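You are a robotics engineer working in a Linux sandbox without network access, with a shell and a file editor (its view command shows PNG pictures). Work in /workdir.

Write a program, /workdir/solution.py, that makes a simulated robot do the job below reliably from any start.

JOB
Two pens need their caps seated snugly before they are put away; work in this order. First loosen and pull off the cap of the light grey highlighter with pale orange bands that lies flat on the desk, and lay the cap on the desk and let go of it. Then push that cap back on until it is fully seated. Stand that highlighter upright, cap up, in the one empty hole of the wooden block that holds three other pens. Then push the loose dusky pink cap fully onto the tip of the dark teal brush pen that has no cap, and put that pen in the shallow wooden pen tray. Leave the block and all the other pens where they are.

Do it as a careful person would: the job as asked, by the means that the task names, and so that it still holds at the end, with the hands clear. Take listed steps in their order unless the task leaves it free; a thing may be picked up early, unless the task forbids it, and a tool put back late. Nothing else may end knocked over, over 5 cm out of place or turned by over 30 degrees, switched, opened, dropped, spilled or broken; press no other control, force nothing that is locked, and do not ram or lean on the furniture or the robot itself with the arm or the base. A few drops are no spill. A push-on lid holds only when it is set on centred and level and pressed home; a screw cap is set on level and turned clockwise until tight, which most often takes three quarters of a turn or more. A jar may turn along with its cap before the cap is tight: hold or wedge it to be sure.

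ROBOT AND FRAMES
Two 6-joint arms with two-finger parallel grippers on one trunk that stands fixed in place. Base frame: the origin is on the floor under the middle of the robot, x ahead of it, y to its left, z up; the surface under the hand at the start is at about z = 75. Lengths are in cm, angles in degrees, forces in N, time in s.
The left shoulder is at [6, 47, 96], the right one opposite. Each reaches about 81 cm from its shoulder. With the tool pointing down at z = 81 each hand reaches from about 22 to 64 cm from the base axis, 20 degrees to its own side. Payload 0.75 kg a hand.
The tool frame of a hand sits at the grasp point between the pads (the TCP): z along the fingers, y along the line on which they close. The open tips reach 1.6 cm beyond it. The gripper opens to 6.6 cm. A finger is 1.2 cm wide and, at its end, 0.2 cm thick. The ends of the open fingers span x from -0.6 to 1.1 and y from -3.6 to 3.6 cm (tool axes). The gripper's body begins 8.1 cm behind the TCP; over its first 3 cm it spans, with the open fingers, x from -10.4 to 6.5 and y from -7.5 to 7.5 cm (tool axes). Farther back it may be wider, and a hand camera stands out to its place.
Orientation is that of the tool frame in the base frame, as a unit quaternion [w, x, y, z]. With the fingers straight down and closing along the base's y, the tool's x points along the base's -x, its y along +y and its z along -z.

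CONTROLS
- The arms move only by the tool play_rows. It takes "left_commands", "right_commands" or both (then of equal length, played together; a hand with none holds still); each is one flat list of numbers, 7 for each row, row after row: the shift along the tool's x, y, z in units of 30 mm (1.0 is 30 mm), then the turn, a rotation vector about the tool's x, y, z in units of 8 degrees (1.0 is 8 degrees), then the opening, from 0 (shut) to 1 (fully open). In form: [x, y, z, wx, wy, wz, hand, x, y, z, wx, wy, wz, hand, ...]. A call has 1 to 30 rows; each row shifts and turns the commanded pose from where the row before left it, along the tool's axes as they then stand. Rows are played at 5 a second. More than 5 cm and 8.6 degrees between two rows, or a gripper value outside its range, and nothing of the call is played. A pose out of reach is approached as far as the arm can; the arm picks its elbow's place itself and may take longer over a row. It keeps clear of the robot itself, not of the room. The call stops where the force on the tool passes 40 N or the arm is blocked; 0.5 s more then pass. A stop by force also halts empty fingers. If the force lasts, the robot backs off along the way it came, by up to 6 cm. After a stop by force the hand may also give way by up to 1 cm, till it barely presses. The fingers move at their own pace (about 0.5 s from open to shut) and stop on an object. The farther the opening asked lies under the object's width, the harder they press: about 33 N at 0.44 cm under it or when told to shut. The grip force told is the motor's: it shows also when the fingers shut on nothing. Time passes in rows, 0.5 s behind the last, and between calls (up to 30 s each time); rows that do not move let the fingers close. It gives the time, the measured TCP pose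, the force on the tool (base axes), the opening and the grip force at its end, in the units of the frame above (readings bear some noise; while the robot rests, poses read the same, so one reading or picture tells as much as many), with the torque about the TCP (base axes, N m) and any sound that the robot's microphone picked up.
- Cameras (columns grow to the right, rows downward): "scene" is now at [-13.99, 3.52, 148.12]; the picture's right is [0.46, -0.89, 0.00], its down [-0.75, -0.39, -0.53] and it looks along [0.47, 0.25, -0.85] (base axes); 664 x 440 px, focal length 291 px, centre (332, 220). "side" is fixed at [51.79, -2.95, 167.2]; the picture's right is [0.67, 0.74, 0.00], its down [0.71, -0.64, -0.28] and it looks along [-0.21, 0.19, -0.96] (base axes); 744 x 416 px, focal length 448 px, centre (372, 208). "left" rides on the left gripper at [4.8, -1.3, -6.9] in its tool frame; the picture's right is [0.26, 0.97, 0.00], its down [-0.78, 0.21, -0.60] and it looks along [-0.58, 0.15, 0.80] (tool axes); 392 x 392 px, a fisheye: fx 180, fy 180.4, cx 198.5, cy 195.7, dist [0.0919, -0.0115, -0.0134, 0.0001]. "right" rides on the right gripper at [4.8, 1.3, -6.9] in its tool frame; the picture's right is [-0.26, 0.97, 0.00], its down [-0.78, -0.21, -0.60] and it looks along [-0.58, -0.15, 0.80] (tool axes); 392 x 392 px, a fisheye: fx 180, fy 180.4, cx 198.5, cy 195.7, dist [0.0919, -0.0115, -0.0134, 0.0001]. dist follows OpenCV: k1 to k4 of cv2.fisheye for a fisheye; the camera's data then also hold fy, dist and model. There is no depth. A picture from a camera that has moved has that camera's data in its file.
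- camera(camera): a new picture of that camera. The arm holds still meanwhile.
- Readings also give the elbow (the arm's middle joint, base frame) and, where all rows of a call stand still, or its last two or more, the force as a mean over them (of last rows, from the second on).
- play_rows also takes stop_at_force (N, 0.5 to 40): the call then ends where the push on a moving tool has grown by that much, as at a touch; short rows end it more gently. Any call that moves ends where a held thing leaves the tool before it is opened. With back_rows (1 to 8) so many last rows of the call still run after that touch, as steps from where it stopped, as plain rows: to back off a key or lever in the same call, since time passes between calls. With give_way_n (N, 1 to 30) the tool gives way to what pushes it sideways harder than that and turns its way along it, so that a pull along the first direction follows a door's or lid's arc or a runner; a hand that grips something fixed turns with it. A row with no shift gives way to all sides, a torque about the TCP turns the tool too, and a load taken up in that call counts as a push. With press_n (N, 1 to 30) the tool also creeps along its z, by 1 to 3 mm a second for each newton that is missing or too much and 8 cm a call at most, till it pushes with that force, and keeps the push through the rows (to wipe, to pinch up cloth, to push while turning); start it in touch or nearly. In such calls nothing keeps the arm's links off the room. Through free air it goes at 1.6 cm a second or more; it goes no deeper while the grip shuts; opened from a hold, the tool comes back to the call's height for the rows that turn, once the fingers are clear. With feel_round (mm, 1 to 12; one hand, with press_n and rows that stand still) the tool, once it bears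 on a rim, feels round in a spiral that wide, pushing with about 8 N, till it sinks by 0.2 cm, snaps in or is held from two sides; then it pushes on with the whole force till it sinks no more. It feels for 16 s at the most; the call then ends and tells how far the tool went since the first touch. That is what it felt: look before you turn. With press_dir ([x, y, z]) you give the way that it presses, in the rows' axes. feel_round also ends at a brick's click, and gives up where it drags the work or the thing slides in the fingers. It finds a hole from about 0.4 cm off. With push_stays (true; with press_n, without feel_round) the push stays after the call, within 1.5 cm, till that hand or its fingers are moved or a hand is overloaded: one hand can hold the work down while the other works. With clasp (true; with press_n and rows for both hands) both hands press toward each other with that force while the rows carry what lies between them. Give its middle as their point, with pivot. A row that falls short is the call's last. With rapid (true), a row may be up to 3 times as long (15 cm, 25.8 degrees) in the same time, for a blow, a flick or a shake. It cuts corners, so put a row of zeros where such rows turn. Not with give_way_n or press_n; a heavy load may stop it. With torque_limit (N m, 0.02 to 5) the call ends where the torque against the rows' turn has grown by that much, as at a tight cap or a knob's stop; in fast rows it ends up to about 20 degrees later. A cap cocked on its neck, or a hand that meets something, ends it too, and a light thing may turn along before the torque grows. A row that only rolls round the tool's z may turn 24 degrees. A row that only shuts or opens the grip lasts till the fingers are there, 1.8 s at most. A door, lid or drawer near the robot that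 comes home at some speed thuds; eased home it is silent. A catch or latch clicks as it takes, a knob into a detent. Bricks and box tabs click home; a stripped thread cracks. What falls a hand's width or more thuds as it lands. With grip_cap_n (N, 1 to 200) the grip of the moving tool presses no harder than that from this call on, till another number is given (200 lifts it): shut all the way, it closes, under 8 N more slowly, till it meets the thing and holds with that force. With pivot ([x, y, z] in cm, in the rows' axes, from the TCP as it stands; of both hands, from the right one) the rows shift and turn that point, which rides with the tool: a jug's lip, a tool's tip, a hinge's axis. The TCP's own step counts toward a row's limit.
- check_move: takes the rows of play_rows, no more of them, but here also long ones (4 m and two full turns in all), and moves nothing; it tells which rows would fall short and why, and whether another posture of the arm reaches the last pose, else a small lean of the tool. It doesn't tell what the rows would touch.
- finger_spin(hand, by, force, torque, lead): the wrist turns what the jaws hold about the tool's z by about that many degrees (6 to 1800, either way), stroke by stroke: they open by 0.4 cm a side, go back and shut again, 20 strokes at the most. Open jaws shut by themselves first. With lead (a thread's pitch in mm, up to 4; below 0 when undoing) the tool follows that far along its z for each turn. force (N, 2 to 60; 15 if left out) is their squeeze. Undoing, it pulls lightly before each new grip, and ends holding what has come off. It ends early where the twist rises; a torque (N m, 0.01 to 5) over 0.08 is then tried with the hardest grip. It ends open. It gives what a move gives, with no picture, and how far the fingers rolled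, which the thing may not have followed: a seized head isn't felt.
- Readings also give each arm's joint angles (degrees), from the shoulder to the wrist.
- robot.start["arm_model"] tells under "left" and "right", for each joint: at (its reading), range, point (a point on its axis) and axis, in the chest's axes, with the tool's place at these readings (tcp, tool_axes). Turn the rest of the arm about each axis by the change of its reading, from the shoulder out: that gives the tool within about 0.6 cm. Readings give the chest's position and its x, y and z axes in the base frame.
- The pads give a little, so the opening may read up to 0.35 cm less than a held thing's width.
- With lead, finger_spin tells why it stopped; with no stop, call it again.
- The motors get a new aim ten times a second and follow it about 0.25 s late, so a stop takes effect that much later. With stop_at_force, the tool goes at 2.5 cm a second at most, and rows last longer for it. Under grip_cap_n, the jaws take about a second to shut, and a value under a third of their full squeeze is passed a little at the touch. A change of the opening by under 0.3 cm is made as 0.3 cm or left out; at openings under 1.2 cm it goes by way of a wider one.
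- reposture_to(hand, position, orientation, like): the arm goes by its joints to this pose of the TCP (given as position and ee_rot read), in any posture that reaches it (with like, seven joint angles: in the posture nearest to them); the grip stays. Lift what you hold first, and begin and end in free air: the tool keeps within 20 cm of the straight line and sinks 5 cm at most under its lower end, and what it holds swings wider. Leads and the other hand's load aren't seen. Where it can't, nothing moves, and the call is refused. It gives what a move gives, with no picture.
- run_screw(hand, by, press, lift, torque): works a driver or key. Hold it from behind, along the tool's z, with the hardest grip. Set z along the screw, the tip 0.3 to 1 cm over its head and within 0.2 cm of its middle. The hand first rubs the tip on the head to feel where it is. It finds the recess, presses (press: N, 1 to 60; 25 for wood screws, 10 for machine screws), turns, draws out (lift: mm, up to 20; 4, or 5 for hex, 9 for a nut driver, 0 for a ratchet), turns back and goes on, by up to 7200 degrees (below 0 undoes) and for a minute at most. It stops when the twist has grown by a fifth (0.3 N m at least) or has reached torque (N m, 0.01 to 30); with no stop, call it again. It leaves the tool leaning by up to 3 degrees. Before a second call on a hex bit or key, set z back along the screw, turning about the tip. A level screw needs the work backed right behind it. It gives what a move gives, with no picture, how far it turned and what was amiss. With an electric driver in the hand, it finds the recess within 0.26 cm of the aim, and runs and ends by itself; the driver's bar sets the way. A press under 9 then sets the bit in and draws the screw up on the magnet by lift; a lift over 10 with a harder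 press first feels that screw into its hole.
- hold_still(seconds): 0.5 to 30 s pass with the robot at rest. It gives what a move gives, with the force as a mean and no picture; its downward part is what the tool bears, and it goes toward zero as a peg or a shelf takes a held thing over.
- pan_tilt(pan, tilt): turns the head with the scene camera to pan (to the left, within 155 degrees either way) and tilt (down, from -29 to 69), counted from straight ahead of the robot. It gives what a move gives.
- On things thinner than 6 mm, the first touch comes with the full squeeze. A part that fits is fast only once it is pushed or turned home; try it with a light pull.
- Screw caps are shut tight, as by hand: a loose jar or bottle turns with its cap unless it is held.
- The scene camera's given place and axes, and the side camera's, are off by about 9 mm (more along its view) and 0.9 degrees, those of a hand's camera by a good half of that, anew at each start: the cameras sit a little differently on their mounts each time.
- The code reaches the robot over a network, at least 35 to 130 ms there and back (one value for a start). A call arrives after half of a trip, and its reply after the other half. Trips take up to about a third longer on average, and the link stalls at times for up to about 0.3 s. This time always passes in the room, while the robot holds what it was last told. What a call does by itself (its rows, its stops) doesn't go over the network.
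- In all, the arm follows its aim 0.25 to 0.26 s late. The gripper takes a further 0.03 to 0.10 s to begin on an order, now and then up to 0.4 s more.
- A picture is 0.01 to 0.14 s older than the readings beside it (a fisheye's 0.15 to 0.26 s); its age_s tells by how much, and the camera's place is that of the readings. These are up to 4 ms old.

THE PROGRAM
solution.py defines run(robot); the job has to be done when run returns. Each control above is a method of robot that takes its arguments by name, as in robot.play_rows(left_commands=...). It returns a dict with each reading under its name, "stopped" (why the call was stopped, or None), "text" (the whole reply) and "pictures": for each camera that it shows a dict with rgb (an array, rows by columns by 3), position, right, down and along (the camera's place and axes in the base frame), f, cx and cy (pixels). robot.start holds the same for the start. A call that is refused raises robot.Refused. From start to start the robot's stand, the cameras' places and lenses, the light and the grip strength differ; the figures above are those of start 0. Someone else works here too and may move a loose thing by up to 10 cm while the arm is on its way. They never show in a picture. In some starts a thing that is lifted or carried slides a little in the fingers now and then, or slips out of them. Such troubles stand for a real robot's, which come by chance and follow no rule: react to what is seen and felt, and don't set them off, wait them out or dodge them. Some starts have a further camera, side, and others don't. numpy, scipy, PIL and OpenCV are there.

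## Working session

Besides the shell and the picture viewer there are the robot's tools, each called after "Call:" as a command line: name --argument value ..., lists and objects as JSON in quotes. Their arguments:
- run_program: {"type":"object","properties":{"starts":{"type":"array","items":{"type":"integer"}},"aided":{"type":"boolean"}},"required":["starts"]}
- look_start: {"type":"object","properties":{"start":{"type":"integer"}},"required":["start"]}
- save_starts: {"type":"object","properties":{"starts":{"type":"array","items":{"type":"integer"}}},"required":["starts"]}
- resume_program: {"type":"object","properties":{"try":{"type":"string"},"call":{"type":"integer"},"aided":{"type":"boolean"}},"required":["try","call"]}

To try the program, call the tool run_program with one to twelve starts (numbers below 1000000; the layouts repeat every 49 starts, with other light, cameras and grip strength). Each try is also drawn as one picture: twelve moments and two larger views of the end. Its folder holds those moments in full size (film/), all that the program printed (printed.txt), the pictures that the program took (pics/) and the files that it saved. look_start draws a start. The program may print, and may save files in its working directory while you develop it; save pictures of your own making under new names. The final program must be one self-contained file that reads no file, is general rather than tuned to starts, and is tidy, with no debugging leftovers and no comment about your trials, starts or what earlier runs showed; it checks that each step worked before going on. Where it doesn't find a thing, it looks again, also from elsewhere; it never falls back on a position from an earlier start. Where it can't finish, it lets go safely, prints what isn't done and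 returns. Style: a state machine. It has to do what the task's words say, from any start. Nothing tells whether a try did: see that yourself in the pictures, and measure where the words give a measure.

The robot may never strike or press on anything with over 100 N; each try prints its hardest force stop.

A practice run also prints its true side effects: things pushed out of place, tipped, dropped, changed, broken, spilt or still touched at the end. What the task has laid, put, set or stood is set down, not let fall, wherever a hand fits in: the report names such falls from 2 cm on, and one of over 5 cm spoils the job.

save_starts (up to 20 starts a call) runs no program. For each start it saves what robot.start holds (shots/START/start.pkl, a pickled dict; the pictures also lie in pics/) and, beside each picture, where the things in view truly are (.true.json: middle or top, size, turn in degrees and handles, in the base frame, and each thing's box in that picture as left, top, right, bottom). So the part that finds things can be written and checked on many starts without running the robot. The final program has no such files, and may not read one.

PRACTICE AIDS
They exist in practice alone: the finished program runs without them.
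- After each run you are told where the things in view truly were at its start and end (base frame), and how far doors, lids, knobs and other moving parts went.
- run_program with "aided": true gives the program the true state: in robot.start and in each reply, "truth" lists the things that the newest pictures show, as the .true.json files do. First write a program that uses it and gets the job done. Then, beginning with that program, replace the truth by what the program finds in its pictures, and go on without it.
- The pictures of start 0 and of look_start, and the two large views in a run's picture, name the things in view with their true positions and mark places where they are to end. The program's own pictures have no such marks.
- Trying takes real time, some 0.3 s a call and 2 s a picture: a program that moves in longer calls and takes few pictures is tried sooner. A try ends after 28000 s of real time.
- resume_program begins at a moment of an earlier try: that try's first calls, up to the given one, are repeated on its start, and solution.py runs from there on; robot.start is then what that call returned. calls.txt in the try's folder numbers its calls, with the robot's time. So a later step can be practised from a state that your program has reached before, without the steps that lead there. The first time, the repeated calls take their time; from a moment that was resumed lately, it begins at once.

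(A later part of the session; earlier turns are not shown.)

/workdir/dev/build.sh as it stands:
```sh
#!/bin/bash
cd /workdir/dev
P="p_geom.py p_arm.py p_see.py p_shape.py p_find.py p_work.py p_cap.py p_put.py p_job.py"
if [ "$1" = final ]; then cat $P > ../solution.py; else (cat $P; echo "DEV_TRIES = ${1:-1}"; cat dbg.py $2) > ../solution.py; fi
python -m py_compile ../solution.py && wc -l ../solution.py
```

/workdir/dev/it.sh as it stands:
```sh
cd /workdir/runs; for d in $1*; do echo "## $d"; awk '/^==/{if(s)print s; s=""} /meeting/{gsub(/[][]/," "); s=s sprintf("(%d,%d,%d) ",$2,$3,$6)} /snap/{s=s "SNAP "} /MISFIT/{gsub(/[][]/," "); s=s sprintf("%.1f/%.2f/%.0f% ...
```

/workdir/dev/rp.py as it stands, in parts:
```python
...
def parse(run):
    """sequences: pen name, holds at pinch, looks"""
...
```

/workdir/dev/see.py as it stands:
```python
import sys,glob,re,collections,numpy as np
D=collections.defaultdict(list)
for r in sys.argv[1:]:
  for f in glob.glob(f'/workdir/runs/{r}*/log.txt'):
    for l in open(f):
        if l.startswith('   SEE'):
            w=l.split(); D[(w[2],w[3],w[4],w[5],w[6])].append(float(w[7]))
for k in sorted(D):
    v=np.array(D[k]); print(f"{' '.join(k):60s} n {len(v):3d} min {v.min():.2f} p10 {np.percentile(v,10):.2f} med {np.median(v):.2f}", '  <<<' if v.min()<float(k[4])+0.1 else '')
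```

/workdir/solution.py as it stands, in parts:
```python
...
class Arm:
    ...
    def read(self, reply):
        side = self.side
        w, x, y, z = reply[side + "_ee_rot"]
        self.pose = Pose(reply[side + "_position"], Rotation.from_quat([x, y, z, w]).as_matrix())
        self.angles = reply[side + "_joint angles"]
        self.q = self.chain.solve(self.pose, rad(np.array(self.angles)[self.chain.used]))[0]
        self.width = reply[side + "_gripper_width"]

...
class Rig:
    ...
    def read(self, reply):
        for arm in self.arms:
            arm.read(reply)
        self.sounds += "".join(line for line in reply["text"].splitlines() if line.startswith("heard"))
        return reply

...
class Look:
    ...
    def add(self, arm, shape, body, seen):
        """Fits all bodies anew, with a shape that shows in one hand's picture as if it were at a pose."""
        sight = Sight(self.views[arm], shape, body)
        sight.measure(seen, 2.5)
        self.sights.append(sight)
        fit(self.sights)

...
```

Call:
run_program --starts '[31,32,33,34,35,36,37,38]' --aided true

```text
start 31: the program ran to its end; ended at 631 s after 311 calls; force stops 0; side effects: none; picture: runs/030_start31/film.png
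truly, at the start (base frame, cm): apricot highlighter middle [54.2, -8.0, 75.6], turned -90.0 degrees; marker stand's hole top [52.0, -0.9, 75.4], turned -90.0 degrees; rose brush pen middle [54.1, 18.0, 75.5], turned -90.0 degrees; pen tray top [33.0, 21.0, 75.5], turned -90.0 degrees; sky pen cap middle [40.0, 25.4, 76.1], turned -90.0 degrees; plum pen cap middle [40.2, 27.5, 76.1], turned -90.0 degrees; cocoa pen cap middle [40.1, 23.4, 76.1], turned -90.0 degrees; coral pen cap middle [40.1, 29.5, 76.1], turned -90.0 degrees; mist pen cap middle [40.2, 21.3, 76.1], turned -90.0 degrees; moss pen cap middle [40.0, 31.6, 76.1], turned -90.0 degrees; brick pen cap middle [40.0, 19.3, 76.1], turned -90.0 degrees; sky brush pen middle [32.5, 25.4, 76.0], turned -90.0 degrees; plum brush pen middle [32.7, 27.5, 76.0], turned -90.0 degrees; cocoa brush pen middle [32.6, 23.4, 76.0], turned -90.0 degrees; coral brush pen middle [32.6, 29.5, 76.0], turned -90.0 degrees; mist brush pen middle [32.7, 21.3, 76.0], turned -90.0 degrees
truly, at the end (base frame, cm): apricot highlighter middle [51.8, -1.0, 81.6], turned -65.0 degrees; marker stand's hole top [51.9, -0.9, 75.4], turned -91.0 degrees; rose brush pen middle [33.4, 13.8, 76.1], turned -73.0 degrees; pen tray top [33.0, 21.0, 75.5], turned -90.0 degrees; moss brush pen middle [32.5, 31.6, 76.0], turned -90.0 degrees; coral brush pen middle [32.6, 29.5, 76.0], turned -90.0 degrees; plum brush pen middle [32.7, 27.5, 76.0], turned -90.0 degrees; moss pen cap middle [40.0, 31.6, 76.1], turned -90.0 degrees; coral pen cap middle [40.1, 29.5, 76.1], turned -90.0 degrees; sky brush pen middle [32.5, 25.4, 76.0], turned -90.0 degrees; plum pen cap middle [40.2, 27.5, 76.1], turned -90.0 degrees; cocoa brush pen middle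 [32.6, 23.4, 76.0], turned -90.0 degrees; sky pen cap middle [40.0, 25.4, 76.1], turned -90.0 degrees; mist brush pen middle [32.7, 21.3, 76.0], turned -90.0 degrees; eraser middle [25.0, -23.0, 75.6], turned -90.0 degrees; cocoa pen cap middle [40.1, 23.4, 76.1], turned -90.0 degrees
truly, parts that move: print key slides from 0 (shut) to 2 (open) mm: -0 at the start, -0 to -0 on the way, -0 at the end; label printer's power key slides from 0 (shut) to 2 (open) mm: -0 at the start, -0 to -0 on the way, -0 at the end; cassette flap turns from 0 (shut) to 110 (open) degrees: -0 at the start, -0 to -0 on the way, -0 at the end

start 32: the program ran to its end; ended at 672 s after 324 calls; force stops 0; side effects: none; picture: runs/030_start32/film.png
truly, at the start (base frame, cm): apricot highlighter middle [54.2, -8.0, 75.6], turned -90.0 degrees; marker stand's hole top [52.0, -0.9, 75.4], turned -90.0 degrees; rose brush pen middle [54.0, 18.0, 75.5], turned -90.0 degrees; pen tray top [33.0, 21.0, 75.5], turned -90.0 degrees; black fineliner cap middle [51.9, 6.9, 87.2], turned 0.0 degrees; sepia fineliner cap middle [51.9, 4.3, 87.2], turned 0.0 degrees; brick brush pen middle [32.5, 19.3, 76.0], turned -90.0 degrees; blush highlighter cap middle [51.9, 1.7, 87.2], turned 0.0 degrees; mist brush pen middle [32.7, 21.3, 76.0], turned -90.0 degrees; cocoa brush pen middle [32.6, 23.4, 76.0], turned -90.0 degrees; pen tray middle [33.0, 21.0, 75.8], turned -90.0 degrees; brick pen cap middle [40.0, 19.3, 76.1], turned -90.0 degrees; sky brush pen middle [32.5, 25.4, 76.0], turned -90.0 degrees; mist pen cap middle [40.2, 21.3, 76.1], turned -90.0 degrees; cocoa pen cap middle [40.1, 23.4, 76.1], turned -90.0 degrees; plum brush pen middle [32.7,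 27.5, 76.0], turned -90.0 degrees
truly, at the end (base frame, cm): apricot highlighter middle [51.9, -1.0, 81.6], turned 2.0 degrees; marker stand's hole top [52.0, -0.9, 75.4], turned -90.0 degrees; rose brush pen middle [32.7, 13.1, 76.1], turned 108.0 degrees; pen tray top [33.0, 21.0, 75.5], turned -90.0 degrees; moss brush pen middle [32.5, 31.6, 76.0], turned -90.0 degrees; coral brush pen middle [32.6, 29.5, 76.0], turned -90.0 degrees; moss pen cap middle [40.0, 31.6, 76.1], turned -90.0 degrees; plum brush pen middle [32.7, 27.5, 76.0], turned -90.0 degrees; coral pen cap middle [40.1, 29.5, 76.1], turned -90.0 degrees; sky brush pen middle [32.5, 25.4, 76.0], turned -90.0 degrees; plum pen cap middle [40.2, 27.5, 76.1], turned -90.0 degrees; cocoa brush pen middle [32.6, 23.4, 76.0], turned -90.0 degrees; sky pen cap middle [40.0, 25.4, 76.1], turned -90.0 degrees; eraser middle [25.0, -23.0, 75.6], turned -90.0 degrees; mist brush pen middle [32.7, 21.3, 76.0], turned -90.0 degrees; cocoa pen cap middle [40.1, 23.4, 76.1], turned -90.0 degrees
truly, parts that move: print key slides from 0 (shut) to 2 (open) mm: -0 at the start, -0 to -0 on the way, -0 at the end; label printer's power key slides from 0 (shut) to 2 (open) mm: -0 at the start, -0 to -0 on the way, -0 at the end; cassette flap turns from 0 (shut) to 110 (open) degrees: -0 at the start, -0 to -0 on the way, -0 at the end

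start 33: the program ran to its end; ended at 614 s after 299 calls; force stops 0; side effects: none; picture: runs/030_start33/film.png
truly, at the start (base frame, cm): apricot highlighter middle [54.2, -8.0, 75.6], turned -90.0 degrees; marker stand's hole top [52.0, -0.9, 75.4], turned -90.0 degrees; rose brush pen middle [54.0, 18.0, 75.5], turned -90.0 degrees; pen tray top [33.0, 21.0, 75.5], turned -90.0 degrees; blush highlighter cap middle [51.9, 1.7, 87.2], turned 0.0 degrees; sepia fineliner cap middle [51.9, 4.3, 87.2], turned 0.0 degrees; rose pen cap middle [35.6, 2.0, 75.6], turned -90.0 degrees; black fineliner cap middle [51.9, 6.9, 87.2], turned 0.0 degrees; blush highlighter middle [52.0, 1.7, 81.6], turned 0.0 degrees; sepia fineliner middle [52.0, 4.3, 81.6], turned 0.0 degrees; brick brush pen middle [32.5, 19.3, 76.0], turned -90.0 degrees; mist brush pen middle [32.7, 21.3, 76.0], turned -90.0 degrees; cocoa brush pen middle [32.6, 23.4, 76.0], turned -90.0 degrees; eraser middle [25.0, -23.0, 75.6], turned -90.0 degrees; pen tray middle [33.0, 21.0, 75.8], turned -90.0 degrees; black fineliner middle [52.0, 6.9, 81.6], turned 0.0 degrees
truly, at the end (base frame, cm): apricot highlighter middle [51.5, -1.0, 81.6], turned -34.0 degrees; marker stand's hole top [51.6, -1.0, 75.4], turned -92.0 degrees; rose brush pen middle [32.7, 13.2, 76.1], turned 108.0 degrees; pen tray top [33.0, 21.0, 75.5], turned -90.0 degrees; moss brush pen middle [32.5, 31.6, 76.0], turned -90.0 degrees; coral brush pen middle [32.6, 29.5, 76.0], turned -90.0 degrees; moss pen cap middle [40.0, 31.6, 76.1], turned -90.0 degrees; plum brush pen middle [32.7, 27.5, 76.0], turned -90.0 degrees; coral pen cap middle [40.1, 29.5, 76.1], turned -90.0 degrees; sky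 brush pen middle [32.5, 25.4, 76.0], turned -90.0 degrees; plum pen cap middle [40.2, 27.5, 76.1], turned -90.0 degrees; cocoa brush pen middle [32.6, 23.4, 76.0], turned -90.0 degrees; sky pen cap middle [40.0, 25.4, 76.1], turned -90.0 degrees; eraser middle [25.0, -23.0, 75.6], turned -90.0 degrees; mist brush pen middle [32.7, 21.3, 76.0], turned -90.0 degrees; cocoa pen cap middle [40.1, 23.4, 76.1], turned -90.0 degrees
truly, parts that move: print key slides from 0 (shut) to 2 (open) mm: -0 at the start, -0 to -0 on the way, -0 at the end; label printer's power key slides from 0 (shut) to 2 (open) mm: -0 at the start, -0 to -0 on the way, -0 at the end; cassette flap turns from 0 (shut) to 110 (open) degrees: -0 at the start, -0 to -0 on the way, -0 at the end

start 34: the program ran to its end; ended at 690 s after 354 calls; force stops 0; side effects: none; picture: runs/030_start34/film.png
truly, at the start (base frame, cm): apricot highlighter middle [54.2, -8.0, 75.6], turned -90.0 degrees; marker stand's hole top [52.0, -0.9, 75.4], turned -90.0 degrees; rose brush pen middle [54.1, 18.0, 75.5], turned -90.0 degrees; pen tray top [33.0, 21.0, 75.5], turned -90.0 degrees; brick pen cap middle [40.0, 19.3, 76.1], turned -90.0 degrees; mist pen cap middle [40.2, 21.3, 76.1], turned -90.0 degrees; cocoa pen cap middle [40.1, 23.4, 76.1], turned -90.0 degrees; mist brush pen middle [32.7, 21.3, 76.0], turned -90.0 degrees; brick brush pen middle [32.5, 19.3, 76.0], turned -90.0 degrees; cocoa brush pen middle [32.6, 23.4, 76.0], turned -90.0 degrees; sky pen cap middle [40.0, 25.4, 76.1], turned -90.0 degrees; pen tray middle [33.0, 21.0, 75.8], turned -90.0 degrees; sky brush pen middle [32.5, 25.4, 76.0], turned -90.0 degrees; black fineliner cap middle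 [51.9, 6.9, 87.2], turned 0.0 degrees; plum pen cap middle [40.2, 27.5, 76.1], turned -90.0 degrees; plum brush pen middle [32.7, 27.5, 76.0], turned -90.0 degrees
truly, at the end (base frame, cm): apricot highlighter middle [52.1, -1.0, 81.6], turned -13.0 degrees; marker stand's hole top [52.1, -0.9, 75.4], turned -90.0 degrees; rose brush pen middle [33.4, 13.9, 76.1], turned -72.0 degrees; pen tray top [33.0, 21.0, 75.5], turned -90.0 degrees; moss brush pen middle [32.5, 31.6, 76.0], turned -90.0 degrees; coral brush pen middle [32.6, 29.5, 76.0], turned -90.0 degrees; moss pen cap middle [40.0, 31.6, 76.1], turned -90.0 degrees; plum brush pen middle [32.7, 27.5, 76.0], turned -90.0 degrees; coral pen cap middle [40.1, 29.5, 76.1], turned -90.0 degrees; sky brush pen middle [32.5, 25.4, 76.0], turned -90.0 degrees; plum pen cap middle [40.2, 27.5, 76.1], turned -90.0 degrees; cocoa brush pen middle [32.6, 23.4, 76.0], turned -90.0 degrees; sky pen cap middle [40.0, 25.4, 76.1], turned -90.0 degrees; eraser middle [25.0, -23.0, 75.6], turned -90.0 degrees; mist brush pen middle [32.7, 21.3, 76.0], turned -90.0 degrees; cocoa pen cap middle [40.1, 23.4, 76.1], turned -90.0 degrees
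truly, parts that move: print key slides from 0 (shut) to 2 (open) mm: -0 at the start, -0 to -0 on the way, -0 at the end; label printer's power key slides from 0 (shut) to 2 (open) mm: -0 at the start, -0 to -0 on the way, -0 at the end; cassette flap turns from 0 (shut) to 110 (open) degrees: -0 at the start, -0 to -0 on the way, -0 at the end

start 35: the program ran to its end; ended at 673 s after 313 calls; force stops 0; side effects: none; picture: runs/030_start35/film.png
truly, at the start (base frame, cm): apricot highlighter middle [54.2, -8.0, 75.6], turned -90.0 degrees; marker stand's hole top [52.0, -0.9, 75.4], turned -90.0 degrees; rose brush pen middle [54.1, 18.0, 75.5], turned -90.0 degrees; pen tray top [33.0, 21.0, 75.5], turned -90.0 degrees; blush highlighter cap middle [51.9, 1.7, 87.2], turned 0.0 degrees; sky pen cap middle [40.0, 25.4, 76.1], turned -90.0 degrees; cocoa pen cap middle [40.1, 23.4, 76.1], turned -90.0 degrees; plum pen cap middle [40.2, 27.5, 76.1], turned -90.0 degrees; mist pen cap middle [40.2, 21.3, 76.1], turned -90.0 degrees; coral pen cap middle [40.1, 29.5, 76.1], turned -90.0 degrees; sky brush pen middle [32.5, 25.4, 76.0], turned -90.0 degrees; brick pen cap middle [40.0, 19.3, 76.1], turned -90.0 degrees; plum brush pen middle [32.7, 27.5, 76.0], turned -90.0 degrees; moss pen cap middle [40.0, 31.6, 76.1], turned -90.0 degrees; cocoa brush pen middle [32.6, 23.4, 76.0], turned -90.0 degrees; sepia fineliner cap middle [51.9, 4.3, 87.2], turned 0.0 degrees
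truly, at the end (base frame, cm): apricot highlighter middle [52.2, -0.7, 81.6], turned -6.0 degrees; marker stand's hole top [52.2, -0.8, 75.4], turned -89.0 degrees; rose brush pen middle [33.7, 13.8, 76.1], turned -69.0 degrees; pen tray top [33.0, 21.0, 75.5], turned -90.0 degrees; moss brush pen middle [32.5, 31.6, 76.0], turned -90.0 degrees; coral brush pen middle [32.6, 29.5, 76.0], turned -90.0 degrees; moss pen cap middle [40.0, 31.6, 76.1], turned -90.0 degrees; plum brush pen middle [32.7, 27.5, 76.0], turned -90.0 degrees; coral pen cap middle [40.1, 29.5, 76.1], turned -90.0 degrees; sky brush pen middle [32.5, 25.4, 76.0], turned -90.0 degrees; plum pen cap middle [40.2, 27.5, 76.1], turned -90.0 degrees; cocoa brush pen middle [32.6, 23.4, 76.0], turned -90.0 degrees; sky pen cap middle [40.0, 25.4, 76.1], turned -90.0 degrees; eraser middle [25.0, -23.0, 75.6], turned -90.0 degrees; mist brush pen middle [32.7, 21.3, 76.0], turned -90.0 degrees; cocoa pen cap middle [40.1, 23.4, 76.1], turned -90.0 degrees
truly, parts that move: print key slides from 0 (shut) to 2 (open) mm: -0 at the start, -0 to -0 on the way, -0 at the end; label printer's power key slides from 0 (shut) to 2 (open) mm: -0 at the start, -0 to -0 on the way, -0 at the end; cassette flap turns from 0 (shut) to 110 (open) degrees: -0 at the start, -0 to -0 on the way, -0 at the end

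start 36: the program ran to its end; ended at 662 s after 310 calls; force stops 0; side effects: none; picture: runs/030_start36/film.png
truly, at the start (base frame, cm): apricot highlighter middle [54.2, -8.0, 75.6], turned -90.0 degrees; marker stand's hole top [52.0, -0.9, 75.4], turned -90.0 degrees; rose brush pen middle [54.0, 18.0, 75.5], turned -90.0 degrees; pen tray top [33.0, 21.0, 75.5], turned -90.0 degrees; black fineliner cap middle [51.9, 6.9, 87.2], turned 0.0 degrees; sepia fineliner cap middle [51.9, 4.3, 87.2], turned 0.0 degrees; brick pen cap middle [40.0, 19.3, 76.1], turned -90.0 degrees; mist pen cap middle [40.2, 21.3, 76.1], turned -90.0 degrees; cocoa pen cap middle [40.1, 23.4, 76.1], turned -90.0 degrees; brick brush pen middle [32.5, 19.3, 76.0], turned -90.0 degrees; blush highlighter cap middle [51.9, 1.7, 87.2], turned 0.0 degrees; mist brush pen middle [32.7, 21.3, 76.0], turned -90.0 degrees; sky pen cap middle [40.0, 25.4, 76.1], turned -90.0 degrees; pen tray middle [33.0, 21.0, 75.8], turned -90.0 degrees; cocoa brush pen middle [32.6, 23.4, 76.0], turned -90.0 degrees; sky brush pen middle [32.5, 25.4, 76.0], turned -90.0 degrees
truly, at the end (base frame, cm): apricot highlighter middle [51.8, -1.0, 81.6], turned -10.0 degrees; marker stand's hole top [51.9, -1.0, 75.4], turned -91.0 degrees; rose brush pen middle [33.7, 13.6, 76.1], turned -70.0 degrees; pen tray top [33.0, 21.0, 75.5], turned -90.0 degrees; moss brush pen middle [32.5, 31.6, 76.0], turned -90.0 degrees; coral brush pen middle [32.6, 29.5, 76.0], turned -90.0 degrees; plum brush pen middle [32.7, 27.5, 76.0], turned -90.0 degrees; moss pen cap middle [40.0, 31.6, 76.1], turned -90.0 degrees; coral pen cap middle [40.1, 29.5, 76.1], turned -90.0 degrees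; sky brush pen middle [32.5, 25.4, 76.0], turned -90.0 degrees; plum pen cap middle [40.2, 27.5, 76.1], turned -90.0 degrees; cocoa brush pen middle [32.6, 23.4, 76.0], turned -90.0 degrees; sky pen cap middle [40.0, 25.4, 76.1], turned -90.0 degrees; mist brush pen middle [32.7, 21.3, 76.0], turned -90.0 degrees; eraser middle [25.0, -23.0, 75.6], turned -90.0 degrees; cocoa pen cap middle [40.1, 23.4, 76.1], turned -90.0 degrees
truly, parts that move: print key slides from 0 (shut) to 2 (open) mm: -0 at the start, -0 to -0 on the way, -0 at the end; label printer's power key slides from 0 (shut) to 2 (open) mm: -0 at the start, -0 to -0 on the way, -0 at the end; cassette flap turns from 0 (shut) to 110 (open) degrees: -0 at the start, -0 to -0 on the way, -0 at the end

start 37: the program ran to its end; ended at 648 s after 301 calls; force stops 0; side effects: none; picture: runs/030_start37/film.png
truly, at the start (base frame, cm): apricot highlighter middle [54.2, -8.0, 75.6], turned -90.0 degrees; marker stand's hole top [52.0, -0.9, 75.4], turned -90.0 degrees; rose brush pen middle [54.1, 18.0, 75.5], turned -90.0 degrees; pen tray top [33.0, 21.0, 75.5], turned -90.0 degrees; blush highlighter cap middle [51.9, 1.7, 87.2], turned 0.0 degrees; sepia fineliner cap middle [51.9, 4.3, 87.2], turned 0.0 degrees; black fineliner cap middle [51.9, 6.9, 87.2], turned 0.0 degrees; plum pen cap middle [40.2, 27.5, 76.1], turned -90.0 degrees; coral pen cap middle [40.1, 29.5, 76.1], turned -90.0 degrees; sky pen cap middle [40.0, 25.4, 76.1], turned -90.0 degrees; moss pen cap middle [40.0, 31.6, 76.1], turned -90.0 degrees; cocoa pen cap middle [40.1, 23.4, 76.1], turned -90.0 degrees; rose pen cap middle [35.6, 2.0, 75.6], turned -90.0 degrees; plum brush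 pen middle [32.7, 27.5, 76.0], turned -90.0 degrees; coral brush pen middle [32.6, 29.5, 76.0], turned -90.0 degrees; mist pen cap middle [40.2, 21.3, 76.1], turned -90.0 degrees
truly, at the end (base frame, cm): apricot highlighter middle [52.1, -1.1, 81.6], turned -11.0 degrees; marker stand's hole top [52.0, -1.0, 75.4], turned -90.0 degrees; rose brush pen middle [33.5, 13.9, 76.1], turned -71.0 degrees; pen tray top [33.0, 21.0, 75.5], turned -90.0 degrees; moss brush pen middle [32.5, 31.6, 76.0], turned -90.0 degrees; coral brush pen middle [32.6, 29.5, 76.0], turned -90.0 degrees; moss pen cap middle [40.0, 31.6, 76.1], turned -90.0 degrees; plum brush pen middle [32.7, 27.5, 76.0], turned -90.0 degrees; coral pen cap middle [40.1, 29.5, 76.1], turned -90.0 degrees; sky brush pen middle [32.5, 25.4, 76.0], turned -90.0 degrees; plum pen cap middle [40.2, 27.5, 76.1], turned -90.0 degrees; cocoa brush pen middle [32.6, 23.4, 76.0], turned -90.0 degrees; sky pen cap middle [40.0, 25.4, 76.1], turned -90.0 degrees; eraser middle [25.0, -23.0, 75.6], turned -90.0 degrees; mist brush pen middle [32.7, 21.3, 76.0], turned -90.0 degrees; cocoa pen cap middle [40.1, 23.4, 76.1], turned -90.0 degrees
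truly, parts that move: cassette flap turns from 0 (shut) to 110 (open) degrees: -0 at the start, -0 to -0 on the way, -0 at the end; label printer's power key slides from 0 (shut) to 2 (open) mm: -0 at the start, -0 to -0 on the way, -0 at the end; print key slides from 0 (shut) to 2 (open) mm: -0 at the start, -0 to -0 on the way, -0 at the end

start 38: the program ran to its end; ended at 656 s after 312 calls; force stops 0; side effects: none; picture: runs/030_start38/film.png
truly, at the start (base frame, cm): apricot highlighter middle [54.2, -8.0, 75.6], turned -90.0 degrees; marker stand's hole top [52.0, -0.9, 75.4], turned -90.0 degrees; rose brush pen middle [54.0, 18.0, 75.5], turned -90.0 degrees; pen tray top [33.0, 21.0, 75.5], turned -90.0 degrees; blush highlighter cap middle [51.9, 1.7, 87.2], turned 0.0 degrees; sepia fineliner cap middle [51.9, 4.3, 87.2], turned 0.0 degrees; rose pen cap middle [35.6, 2.0, 75.6], turned -90.0 degrees; eraser middle [25.0, -23.0, 75.6], turned -90.0 degrees; black fineliner cap middle [51.9, 6.9, 87.2], turned 0.0 degrees; blush highlighter middle [52.0, 1.7, 81.6], turned 0.0 degrees; sky pen cap middle [40.0, 25.4, 76.1], turned -90.0 degrees; misspelt label middle [49.5, -19.0, 75.0], turned -66.0 degrees; cocoa pen cap middle [40.1, 23.4, 76.1], turned -90.0 degrees; plum pen cap middle [40.2, 27.5, 76.1], turned -90.0 degrees; mist pen cap middle [40.2, 21.3, 76.1], turned -90.0 degrees; coral pen cap middle [40.1, 29.5, 76.1], turned -90.0 degrees
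truly, at the end (base frame, cm): apricot highlighter middle [51.8, -0.8, 81.6], turned -8.0 degrees; marker stand's hole top [51.9, -0.9, 75.4], turned -91.0 degrees; rose brush pen middle [33.5, 13.5, 76.1], turned -70.0 degrees; pen tray top [33.0, 21.0, 75.5], turned -90.0 degrees; moss brush pen middle [32.5, 31.6, 76.0], turned -90.0 degrees; coral brush pen middle [32.6, 29.5, 76.0], turned -90.0 degrees; moss pen cap middle [40.0, 31.6, 76.1], turned -90.0 degrees; plum brush pen middle [32.7, 27.5, 76.0], turned -90.0 degrees; coral pen cap middle [40.1, 29.5, 76.1], turned -90.0 degrees; sky brush pen middle [32.5, 25.4, 76.0], turned -90.0 degrees; plum pen cap middle [40.2, 27.5, 76.1], turned -90.0 degrees; cocoa brush pen middle [32.6, 23.4, 76.0], turned -90.0 degrees; sky pen cap middle [40.0, 25.4, 76.1], turned -90.0 degrees; mist brush pen middle [32.7, 21.3, 76.0], turned -90.0 degrees; eraser middle [25.0, -23.0, 75.6], turned -90.0 degrees; cocoa pen cap middle [40.1, 23.4, 76.1], turned -90.0 degrees
truly, parts that move: print key slides from 0 (shut) to 2 (open) mm: -0 at the start, -0 to -0 on the way, -0 at the end; cassette flap turns from 0 (shut) to 110 (open) degrees: -0 at the start, -0 to -0 on the way, -0 at the end; label printer's power key slides from 0 (shut) to 2 (open) mm: -0 at the start, -0 to -0 on the way, -0 at the end
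```

```bash
cd /workdir/dev; python see.py 030; ./it.sh 030; grep -c TROUBLE ../runs/030*/log.txt; grep -h "!!" ../runs/030*/log.txt | cut -d' ' -f5- | sort | uniq -c
```

```text
cap_brush - brush_pen match 0.6                              n  11 min 0.78 p10 0.80 med 0.90 
cap_brush - pink_cap match 0.6                               n   8 min 0.90 p10 0.90 med 0.91 
cap_brush l - seen 0.3                                       n  57 min 0.52 p10 0.60 med 0.66 
cap_brush l brush_pen held 0.25                              n  73 min 0.55 p10 0.64 med 0.77 
cap_brush l brush_pen seen 0.45                              n  16 min 0.89 p10 0.90 med 0.91 
cap_brush r brush_pen seen 0.25                              n  65 min 0.47 p10 0.50 med 0.60 
cap_brush r pink_cap held 0.25                               n  73 min 0.57 p10 0.59 med 0.64 
cap_brush r pink_cap seen 0.45                               n  16 min 0.75 p10 0.85 med 0.90 
inspect l block seen 0.3                                     n  16 min 0.40 p10 0.43 med 0.48 
lay_cap - highlighter's_cap match 0.6                        n   8 min 0.83 p10 0.84 med 0.86 
put_in_tray l brush_pen held 0.25                            n  24 min 0.48 p10 0.55 med 0.65 
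put_in_tray l brush_pen seen 0.45                            n   8 min 0.73 p10 0.74 med 0.76 
put_in_tray l tray seen 0.3                                  n  32 min 0.47 p10 0.54 med 0.61 
recap - highlighter's_cap match 0.6                          n   8 min 0.80 p10 0.82 med 0.86 
recap l highlighter seen 0.25                                n  71 min 0.49 p10 0.55 med 0.59 
recap l highlighter's_cap held 0.25                          n  79 min 0.60 p10 0.64 med 0.68 
recap l highlighter's_cap seen 0.45                          n  16 min 0.83 p10 0.84 med 0.86 
recap r - seen 0.3                                           n  63 min 0.43 p10 0.48 med 0.55 
recap r highlighter held 0.25                                n  71 min 0.68 p10 0.70 med 0.75 
stand - highlighter match 0.6                                n  16 min 0.81 p10 0.82 med 0.83 
stand l block seen 0.3                                       n  62 min 0.37 p10 0.44 med 0.55   <<<
stand l highlighter seen 0.25                                n  46 min 0.42 p10 0.50 med 0.56 
stand r - held 0.0                                           n  46 min 0.34 p10 0.36 med 0.39 
stand r block seen 0.15                                      n  24 min 0.34 p10 0.37 med 0.40 
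stand r block seen 0.3                                       n  22 min 0.42 p10 0.48 med 0.55 
stand r highlighter held 0.25                                n   8 min 0.84 p10 0.85 med 0.86 
stand r highlighter seen 0.45                                n  16 min 0.89 p10 0.90 med 0.92 
uncap - highlighter match 0.6                                n   8 min 0.85 p10 0.85 med 0.86 
uncap l highlighter seen 0.25                                n   8 min 0.62 p10 0.63 med 0.65 
uncap l highlighter seen 0.35                                n  32 min 0.62 p10 0.64 med 0.72 
uncap l highlighter's_cap held 0.25                          n   8 min 0.65 p10 0.66 med 0.70 
uncap r highlighter held 0.25                                n  48 min 0.64 p10 0.66 med 0.78 
uncap r highlighter seen 0.45                                n  16 min 0.82 p10 0.84 med 0.86 
## 030_start31
(36,-14,90) 5.0/0.42/2* 
(36,-14,90) 4.5/3.74/4* 3.0/0.13/2 3.1/0.09/0 2.2/0.10/1 1.0/0.09/1 0.1/0.04/0 SNAP 0.0/0.03/0 
h-0.7/21.35/90 h2.5/2.08/5 h0.6/0.21/1 h0.8/0.09/1 h-1.4/0.11/0 h-3.5/0.15/0 h-5.2/0.13/0 
(36,-8,-110) 5.6/2.82/1* 4.3/0.47/3 4.6/0.21/0 4.5/0.07/2 2.8/0.07/3 3.1/0.17/0 3.2/0.02/0 1.9/0.04/0 0.7/0.07/0 SNAP -0.3/0.02/1 
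## 030_start32
(36,-14,90) 4.2/1.18/3* 
(36,-14,90) 4.6/1.64/2* 3.4/0.24/1 3.0/0.09/1 2.1/0.12/1 2.1/0.09/1 2.0/0.16/1 2.2/0.21/1 3.0/0.05/1 1.9/0.04/2 0.7/0.07/1 0.1/0.01/2 SNAP 0.1/0.01/2 
h-0.9/20.99/90 h4.8/4.57/2 h0.5/0.21/2 h0.7/0.07/0 h-1.2/0.13/0 h-3.4/0.11/2 h-5.1/0.08/0 
(39,-8,-110) 5.9/4.80/3* 4.8/0.72/1 4.6/0.03/0 2.8/0.05/0 1.7/0.07/0 0.4/0.06/0 SNAP 0.2/0.03/0 
## 030_start33
(36,-14,90) 4.7/0.25/3* 
(36,-14,90) 4.5/3.38/6* 3.2/0.12/1 3.0/0.12/0 2.0/0.03/1 0.9/0.08/1 0.1/0.05/1 SNAP 0.0/0.02/0 
h-0.4/19.62/90 h2.4/3.30/5 h0.9/0.13/2 h0.8/0.07/1 h-1.4/0.14/0 h-3.6/0.04/0 h-5.4/0.10/1 
(36,-8,-110) 6.4/1.53/4* 4.7/0.62/8 4.8/0.18/1 4.6/0.09/1 3.0/0.11/1 1.9/0.08/0 0.5/0.10/0 SNAP -0.0/0.01/1 
## 030_start34
(36,-14,90) 4.5/0.89/0* 
(36,-14,90) 4.3/2.88/3* 3.4/0.70/3 3.0/0.07/0 2.1/0.03/1 1.9/0.12/2 2.2/0.22/0 2.7/0.09/0 2.0/0.24/2 2.4/0.12/1 2.3/0.09/1 2.0/0.13/0 2.2/0.03/0 0.8/0.10/1 0.1/0.06/0 SNAP 0.1/0.04/1 
h-0.7/21.73/90 h3.3/3.11/2 h0.9/0.11/1 h-1.2/0.03/1 h-3.2/0.07/0 h-5.4/0.11/1 
(36,-8,-100) 6.1/3.11/1* 4.3/0.42/1 4.7/0.20/2 4.6/0.10/1 2.9/0.11/4 3.1/0.17/1 3.1/0.11/0 1.8/0.10/1 0.5/0.05/0 SNAP -0.5/0.03/1 
## 030_start35
(36,-14,90) 4.5/1.02/3* 
(36,-14,90) 4.7/3.84/3* 3.4/0.68/1 3.2/0.16/0 3.0/0.03/0 1.9/0.07/1 0.8/0.14/0 0.1/0.06/1 SNAP 0.0/0.04/1 
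h-0.7/21.69/90 h3.6/3.75/1 h0.6/0.07/1 h-1.3/0.12/0 h-3.7/0.11/1 h-5.1/0.15/1 
(39,-8,-110) 5.4/3.55/5* 4.2/1.21/3 4.6/0.12/0 3.0/0.10/1 1.8/0.16/1 0.6/0.09/0 SNAP -0.0/0.04/1 
## 030_start36
(36,-14,90) 4.7/1.05/2* 
(36,-14,90) 5.5/2.69/6* 2.9/0.17/2 3.0/0.01/0 2.2/0.01/0 1.0/0.09/1 0.2/0.02/0 SNAP 0.1/0.02/1 
h-1.0/20.77/90 h3.5/1.61/2 h0.9/0.18/1 h1.0/0.07/0 h-1.4/0.14/1 h-3.4/0.06/0 h-5.4/0.09/0 
(39,-8,-110) 6.0/2.23/1* 4.6/0.14/9 4.5/0.14/0 4.5/0.03/0 3.0/0.08/1 1.8/0.07/0 0.6/0.09/1 SNAP -0.2/0.04/1 
## 030_start37
(36,-14,90) 4.5/0.90/2* 
(36,-14,90) 4.4/2.73/2* 3.3/0.91/2 3.1/0.03/1 2.1/0.06/1 0.9/0.10/1 0.2/0.05/2 SNAP 0.1/0.02/1 
h-0.6/21.09/90 h3.8/3.46/3 h0.7/0.13/0 h1.0/0.09/1 h-1.4/0.28/2 h-4.1/0.13/1 h-5.3/0.11/1 
(36,-8,-100) 6.1/3.82/4* 4.4/0.33/1 4.6/0.10/1 2.9/0.09/1 1.6/0.08/0 0.3/0.04/0 SNAP -0.3/0.04/0 
## 030_start38
(36,-14,90) 4.6/0.73/1* 
(36,-14,90) 4.0/4.21/10* 2.4/1.02/2 3.0/0.16/0 3.1/0.05/0 2.2/0.03/0 0.8/0.05/1 0.2/0.06/1 SNAP 0.1/0.01/2 
h-0.4/21.23/90 h2.4/3.05/4 h0.9/0.34/2 h0.7/0.03/1 h-1.5/0.15/1 h-3.7/0.14/1 h-5.4/0.10/1 
(39,-8,-110) 5.3/1.63/4* 4.5/0.33/9 4.5/0.52/2 4.4/0.11/1 2.8/0.11/2 1.7/0.16/0 0.4/0.05/0 SNAP -0.2/0.03/1 
../runs/030_start31/log.txt:0
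../runs/030_start32/log.txt:0
../runs/030_start33/log.txt:1
../runs/030_start34/log.txt:0
../runs/030_start35/log.txt:1
../runs/030_start36/log.txt:0
../runs/030_start37/log.txt:0
../runs/030_start38/log.txt:0
      8 play_rows None ['heard: pop']
     16 play_rows None ['heard: snap']
```

View /workdir/runs/030_start34/film.png

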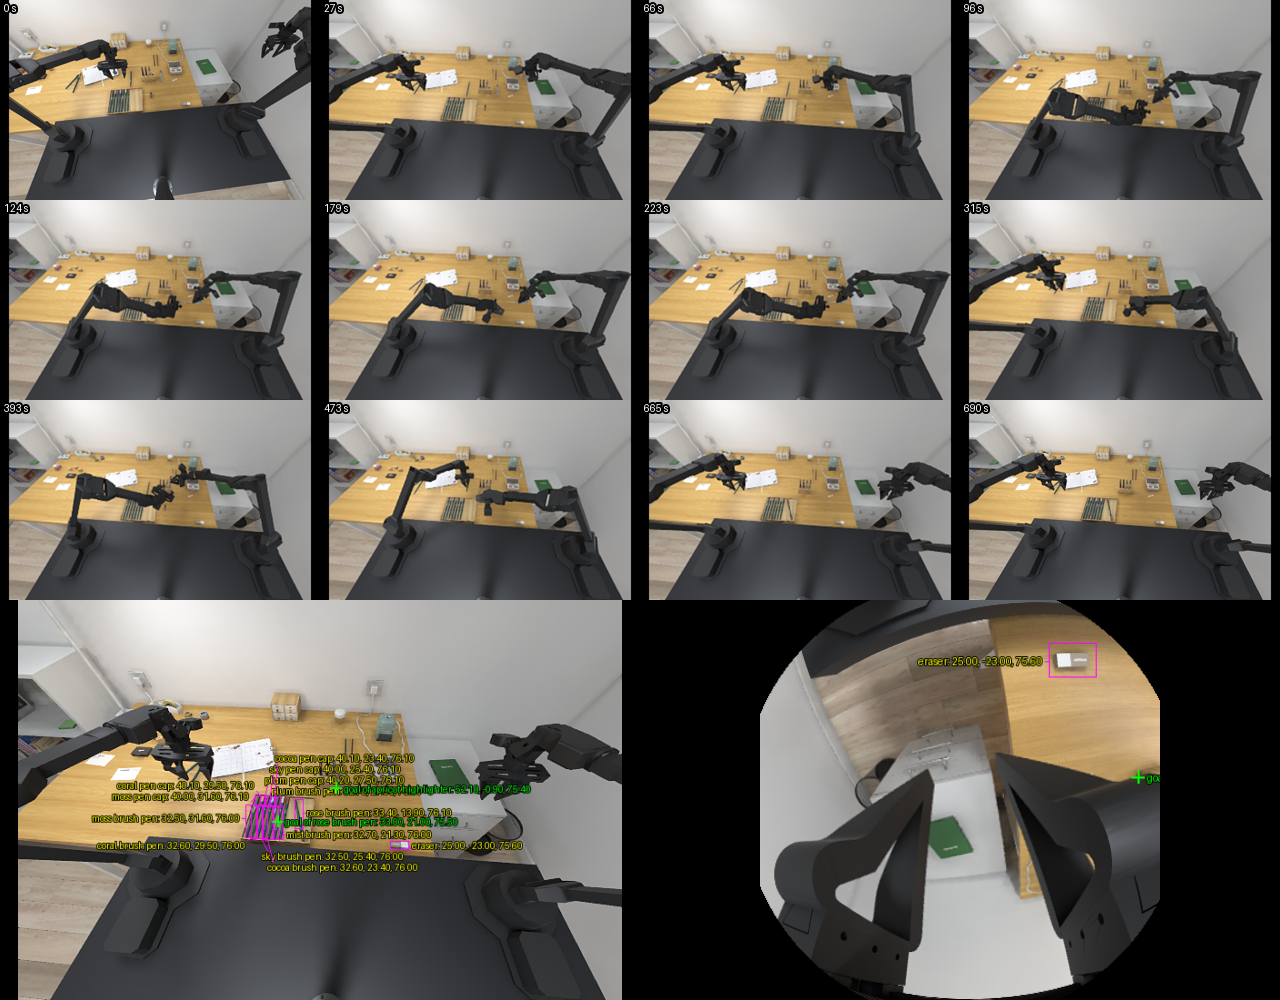

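```bash
cd /workdir/runs; for d in 030*; do echo $d $(grep -A12 "heard: snap" $d/log.txt | grep MISFIT | sed 's/.*true gap//' | tr '\n' ' '); done; grep -h "MISFIT" 030_start31/log.txt | head -3; grep TROUBLE 030*/log.txt; ls 030_start31 | grep -v look_ ; tail -3 030_start31/log.txt; grep "^==" 030_start31/log.txt | tail -4
```

```text
030_start31 -0.02 0.01
030_start32 -0.02 0.09
030_start33 -0.02 0.0
030_start34 -0.02 0.01
030_start35 -0.01 0.01
030_start36 -0.01 0.07
030_start37 -0.02 0.1
030_start38 -0.01 0.11
  MISFIT [4.98 0.42 1.83 0.  ] true gap 4.99
  MISFIT [4.51 3.74 4.49 0.  ] true gap 4.93
  MISFIT [3.02 0.13 2.42 1.  ] true gap 2.98
030_start33/log.txt:  TROUBLE 270 the left arm cannot reach that far
030_start35/log.txt:  TROUBLE 245 the left arm cannot reach that far
calls.txt
film
film.png
log.txt
looks
pics
printed.txt
rec.pkl
solution.py
== clear call 309 t 620.5 cpu 41
   travel 311 l to [29.65 42.   98.85] err [-0.03 -0.1  -0.33] margin 49 [ 12. -20. 123.   1.  77.  11.]
END 311 631.0 []
== survey call 302 t 606.1 cpu 37
== review call 304 t 607.2 cpu 40
== inspect call 304 t 607.2 cpu 40
== clear call 309 t 620.5 cpu 41
```

```bash
cd /workdir/dev; ./build.sh final; cat > unused.py <<'EOF'
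import ast,re,collections
src=open('/workdir/solution.py').read(); t=ast.parse(src)
words=collections.Counter(re.findall(r'[A-Za-z_]\w*',re.sub(r'""".*?"""','',src,flags=re.S)))
names=set()
for n in ast.walk(t):
    if isinstance(n,(ast.FunctionDef,ast.ClassDef)): names.add(n.name)
    elif isinstance(n,ast.Name) and isinstance(n.ctx,ast.Store): names.add(n.id)
    elif isinstance(n,ast.Attribute) and isinstance(n.ctx,ast.Store): names.add(n.attr)
    elif isinstance(n,ast.alias): names.add(n.asname or n.name)
    elif isinstance(n,ast.arg): names.add(n.arg)
print([n for n in names if words[n]<2])
loads={n.attr for n in ast.walk(t) if isinstance(n,ast.Attribute) and isinstance(n.ctx,ast.Load)}
print('attrs never read',{n.attr for n in ast.walk(t) if isinstance(n,ast.Attribute) and isinstance(n.ctx,ast.Store)}-loads)
for f in ast.walk(t):
    if isinstance(f,ast.FunctionDef):
        st={n.id for n in ast.walk(f) if isinstance(n,ast.Name) and isinstance(n.ctx,ast.Store)}|{a.arg for a in f.args.args}
        ld={n.id for n in ast.walk(f) if isinstance(n,ast.Name) and isinstance(n.ctx,ast.Load)}
        if st-ld-{'_','self'}: print(f.name,st-ld-{'_','self'})
EOF
python unused.py; awk 'length>120' ../solution.py; grep -n "print\|#" ../solution.py
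```

```text
1886 ../solution.py
['__mul__']
attrs never read set()
17:PINCH = np.array([0.35, 0.0, 1.15])  # where a rod's axis passes between the fingertips, in the tool's frame
198:# ---------------------------------------------------------------- moving
202:STIFFNESS = 100 * np.array([110, 200, 200, 55, 55, 55.0])  # N cm per radian
206:LEEWAY = np.array([4.5, 4.0, 5.0])  # to obstacles, to the other arm and to the desk
207:DETOURS = ((0, 0), (3, 0), (0, 5), (6, 0), (4, 8), (10, 0), (14, 0), (10, 10), (18, 0), (22, 0), (20, 16))  # up, aside
230:        self.bias = HERE  # where the hand truly is, seen from where it is read
335:        self.berth = 1.5  # cm kept from the robot's own stand
493:# ---------------------------------------------------------------- seeing
684:# ---------------------------------------------------------------- what the things look like
686:# Colours, as steps in colour_features from that of the desk.
742:        rows = []  # x, radius, angle from the eye, slope, facing (0 side, 1 ring, 2 end), contrast, depth, weight
816:# ---------------------------------------------------------------- the things and where they are
818:# Where along a thing it may be pinched, which of its ends is on the camera's side, and how the hand may lean.
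827:        self.forms = {False: (Rod(pieces), Rod(pieces, alone=True))}  # by "capped": its shape, and what tells it apart
941:        self.hole = None  # where along the block its empty hole is
942:        self.lane = None  # from where to where across the tray its floor is free
943:        self.bare = None  # the cells where nothing lies
1040:# ---------------------------------------------------------------- looking with the hands
1044:SURE = 0.6  # the share of its outline that a thing has to show before it is picked up
1111:# ---------------------------------------------------------------- picking up and laying down
1327:# ---------------------------------------------------------------- pulling a cap off and pushing it on
1498:# ---------------------------------------------------------------- putting the pens away
1511:        self.behind = None  # the direction from which the hand comes
1672:# ---------------------------------------------------------------- the job
1704:                print(f"{state}: {trouble}")
1882:        print("Not done:", "; ".join(self.STEPS[step] for step in self.todo) or "take the hands away")
```

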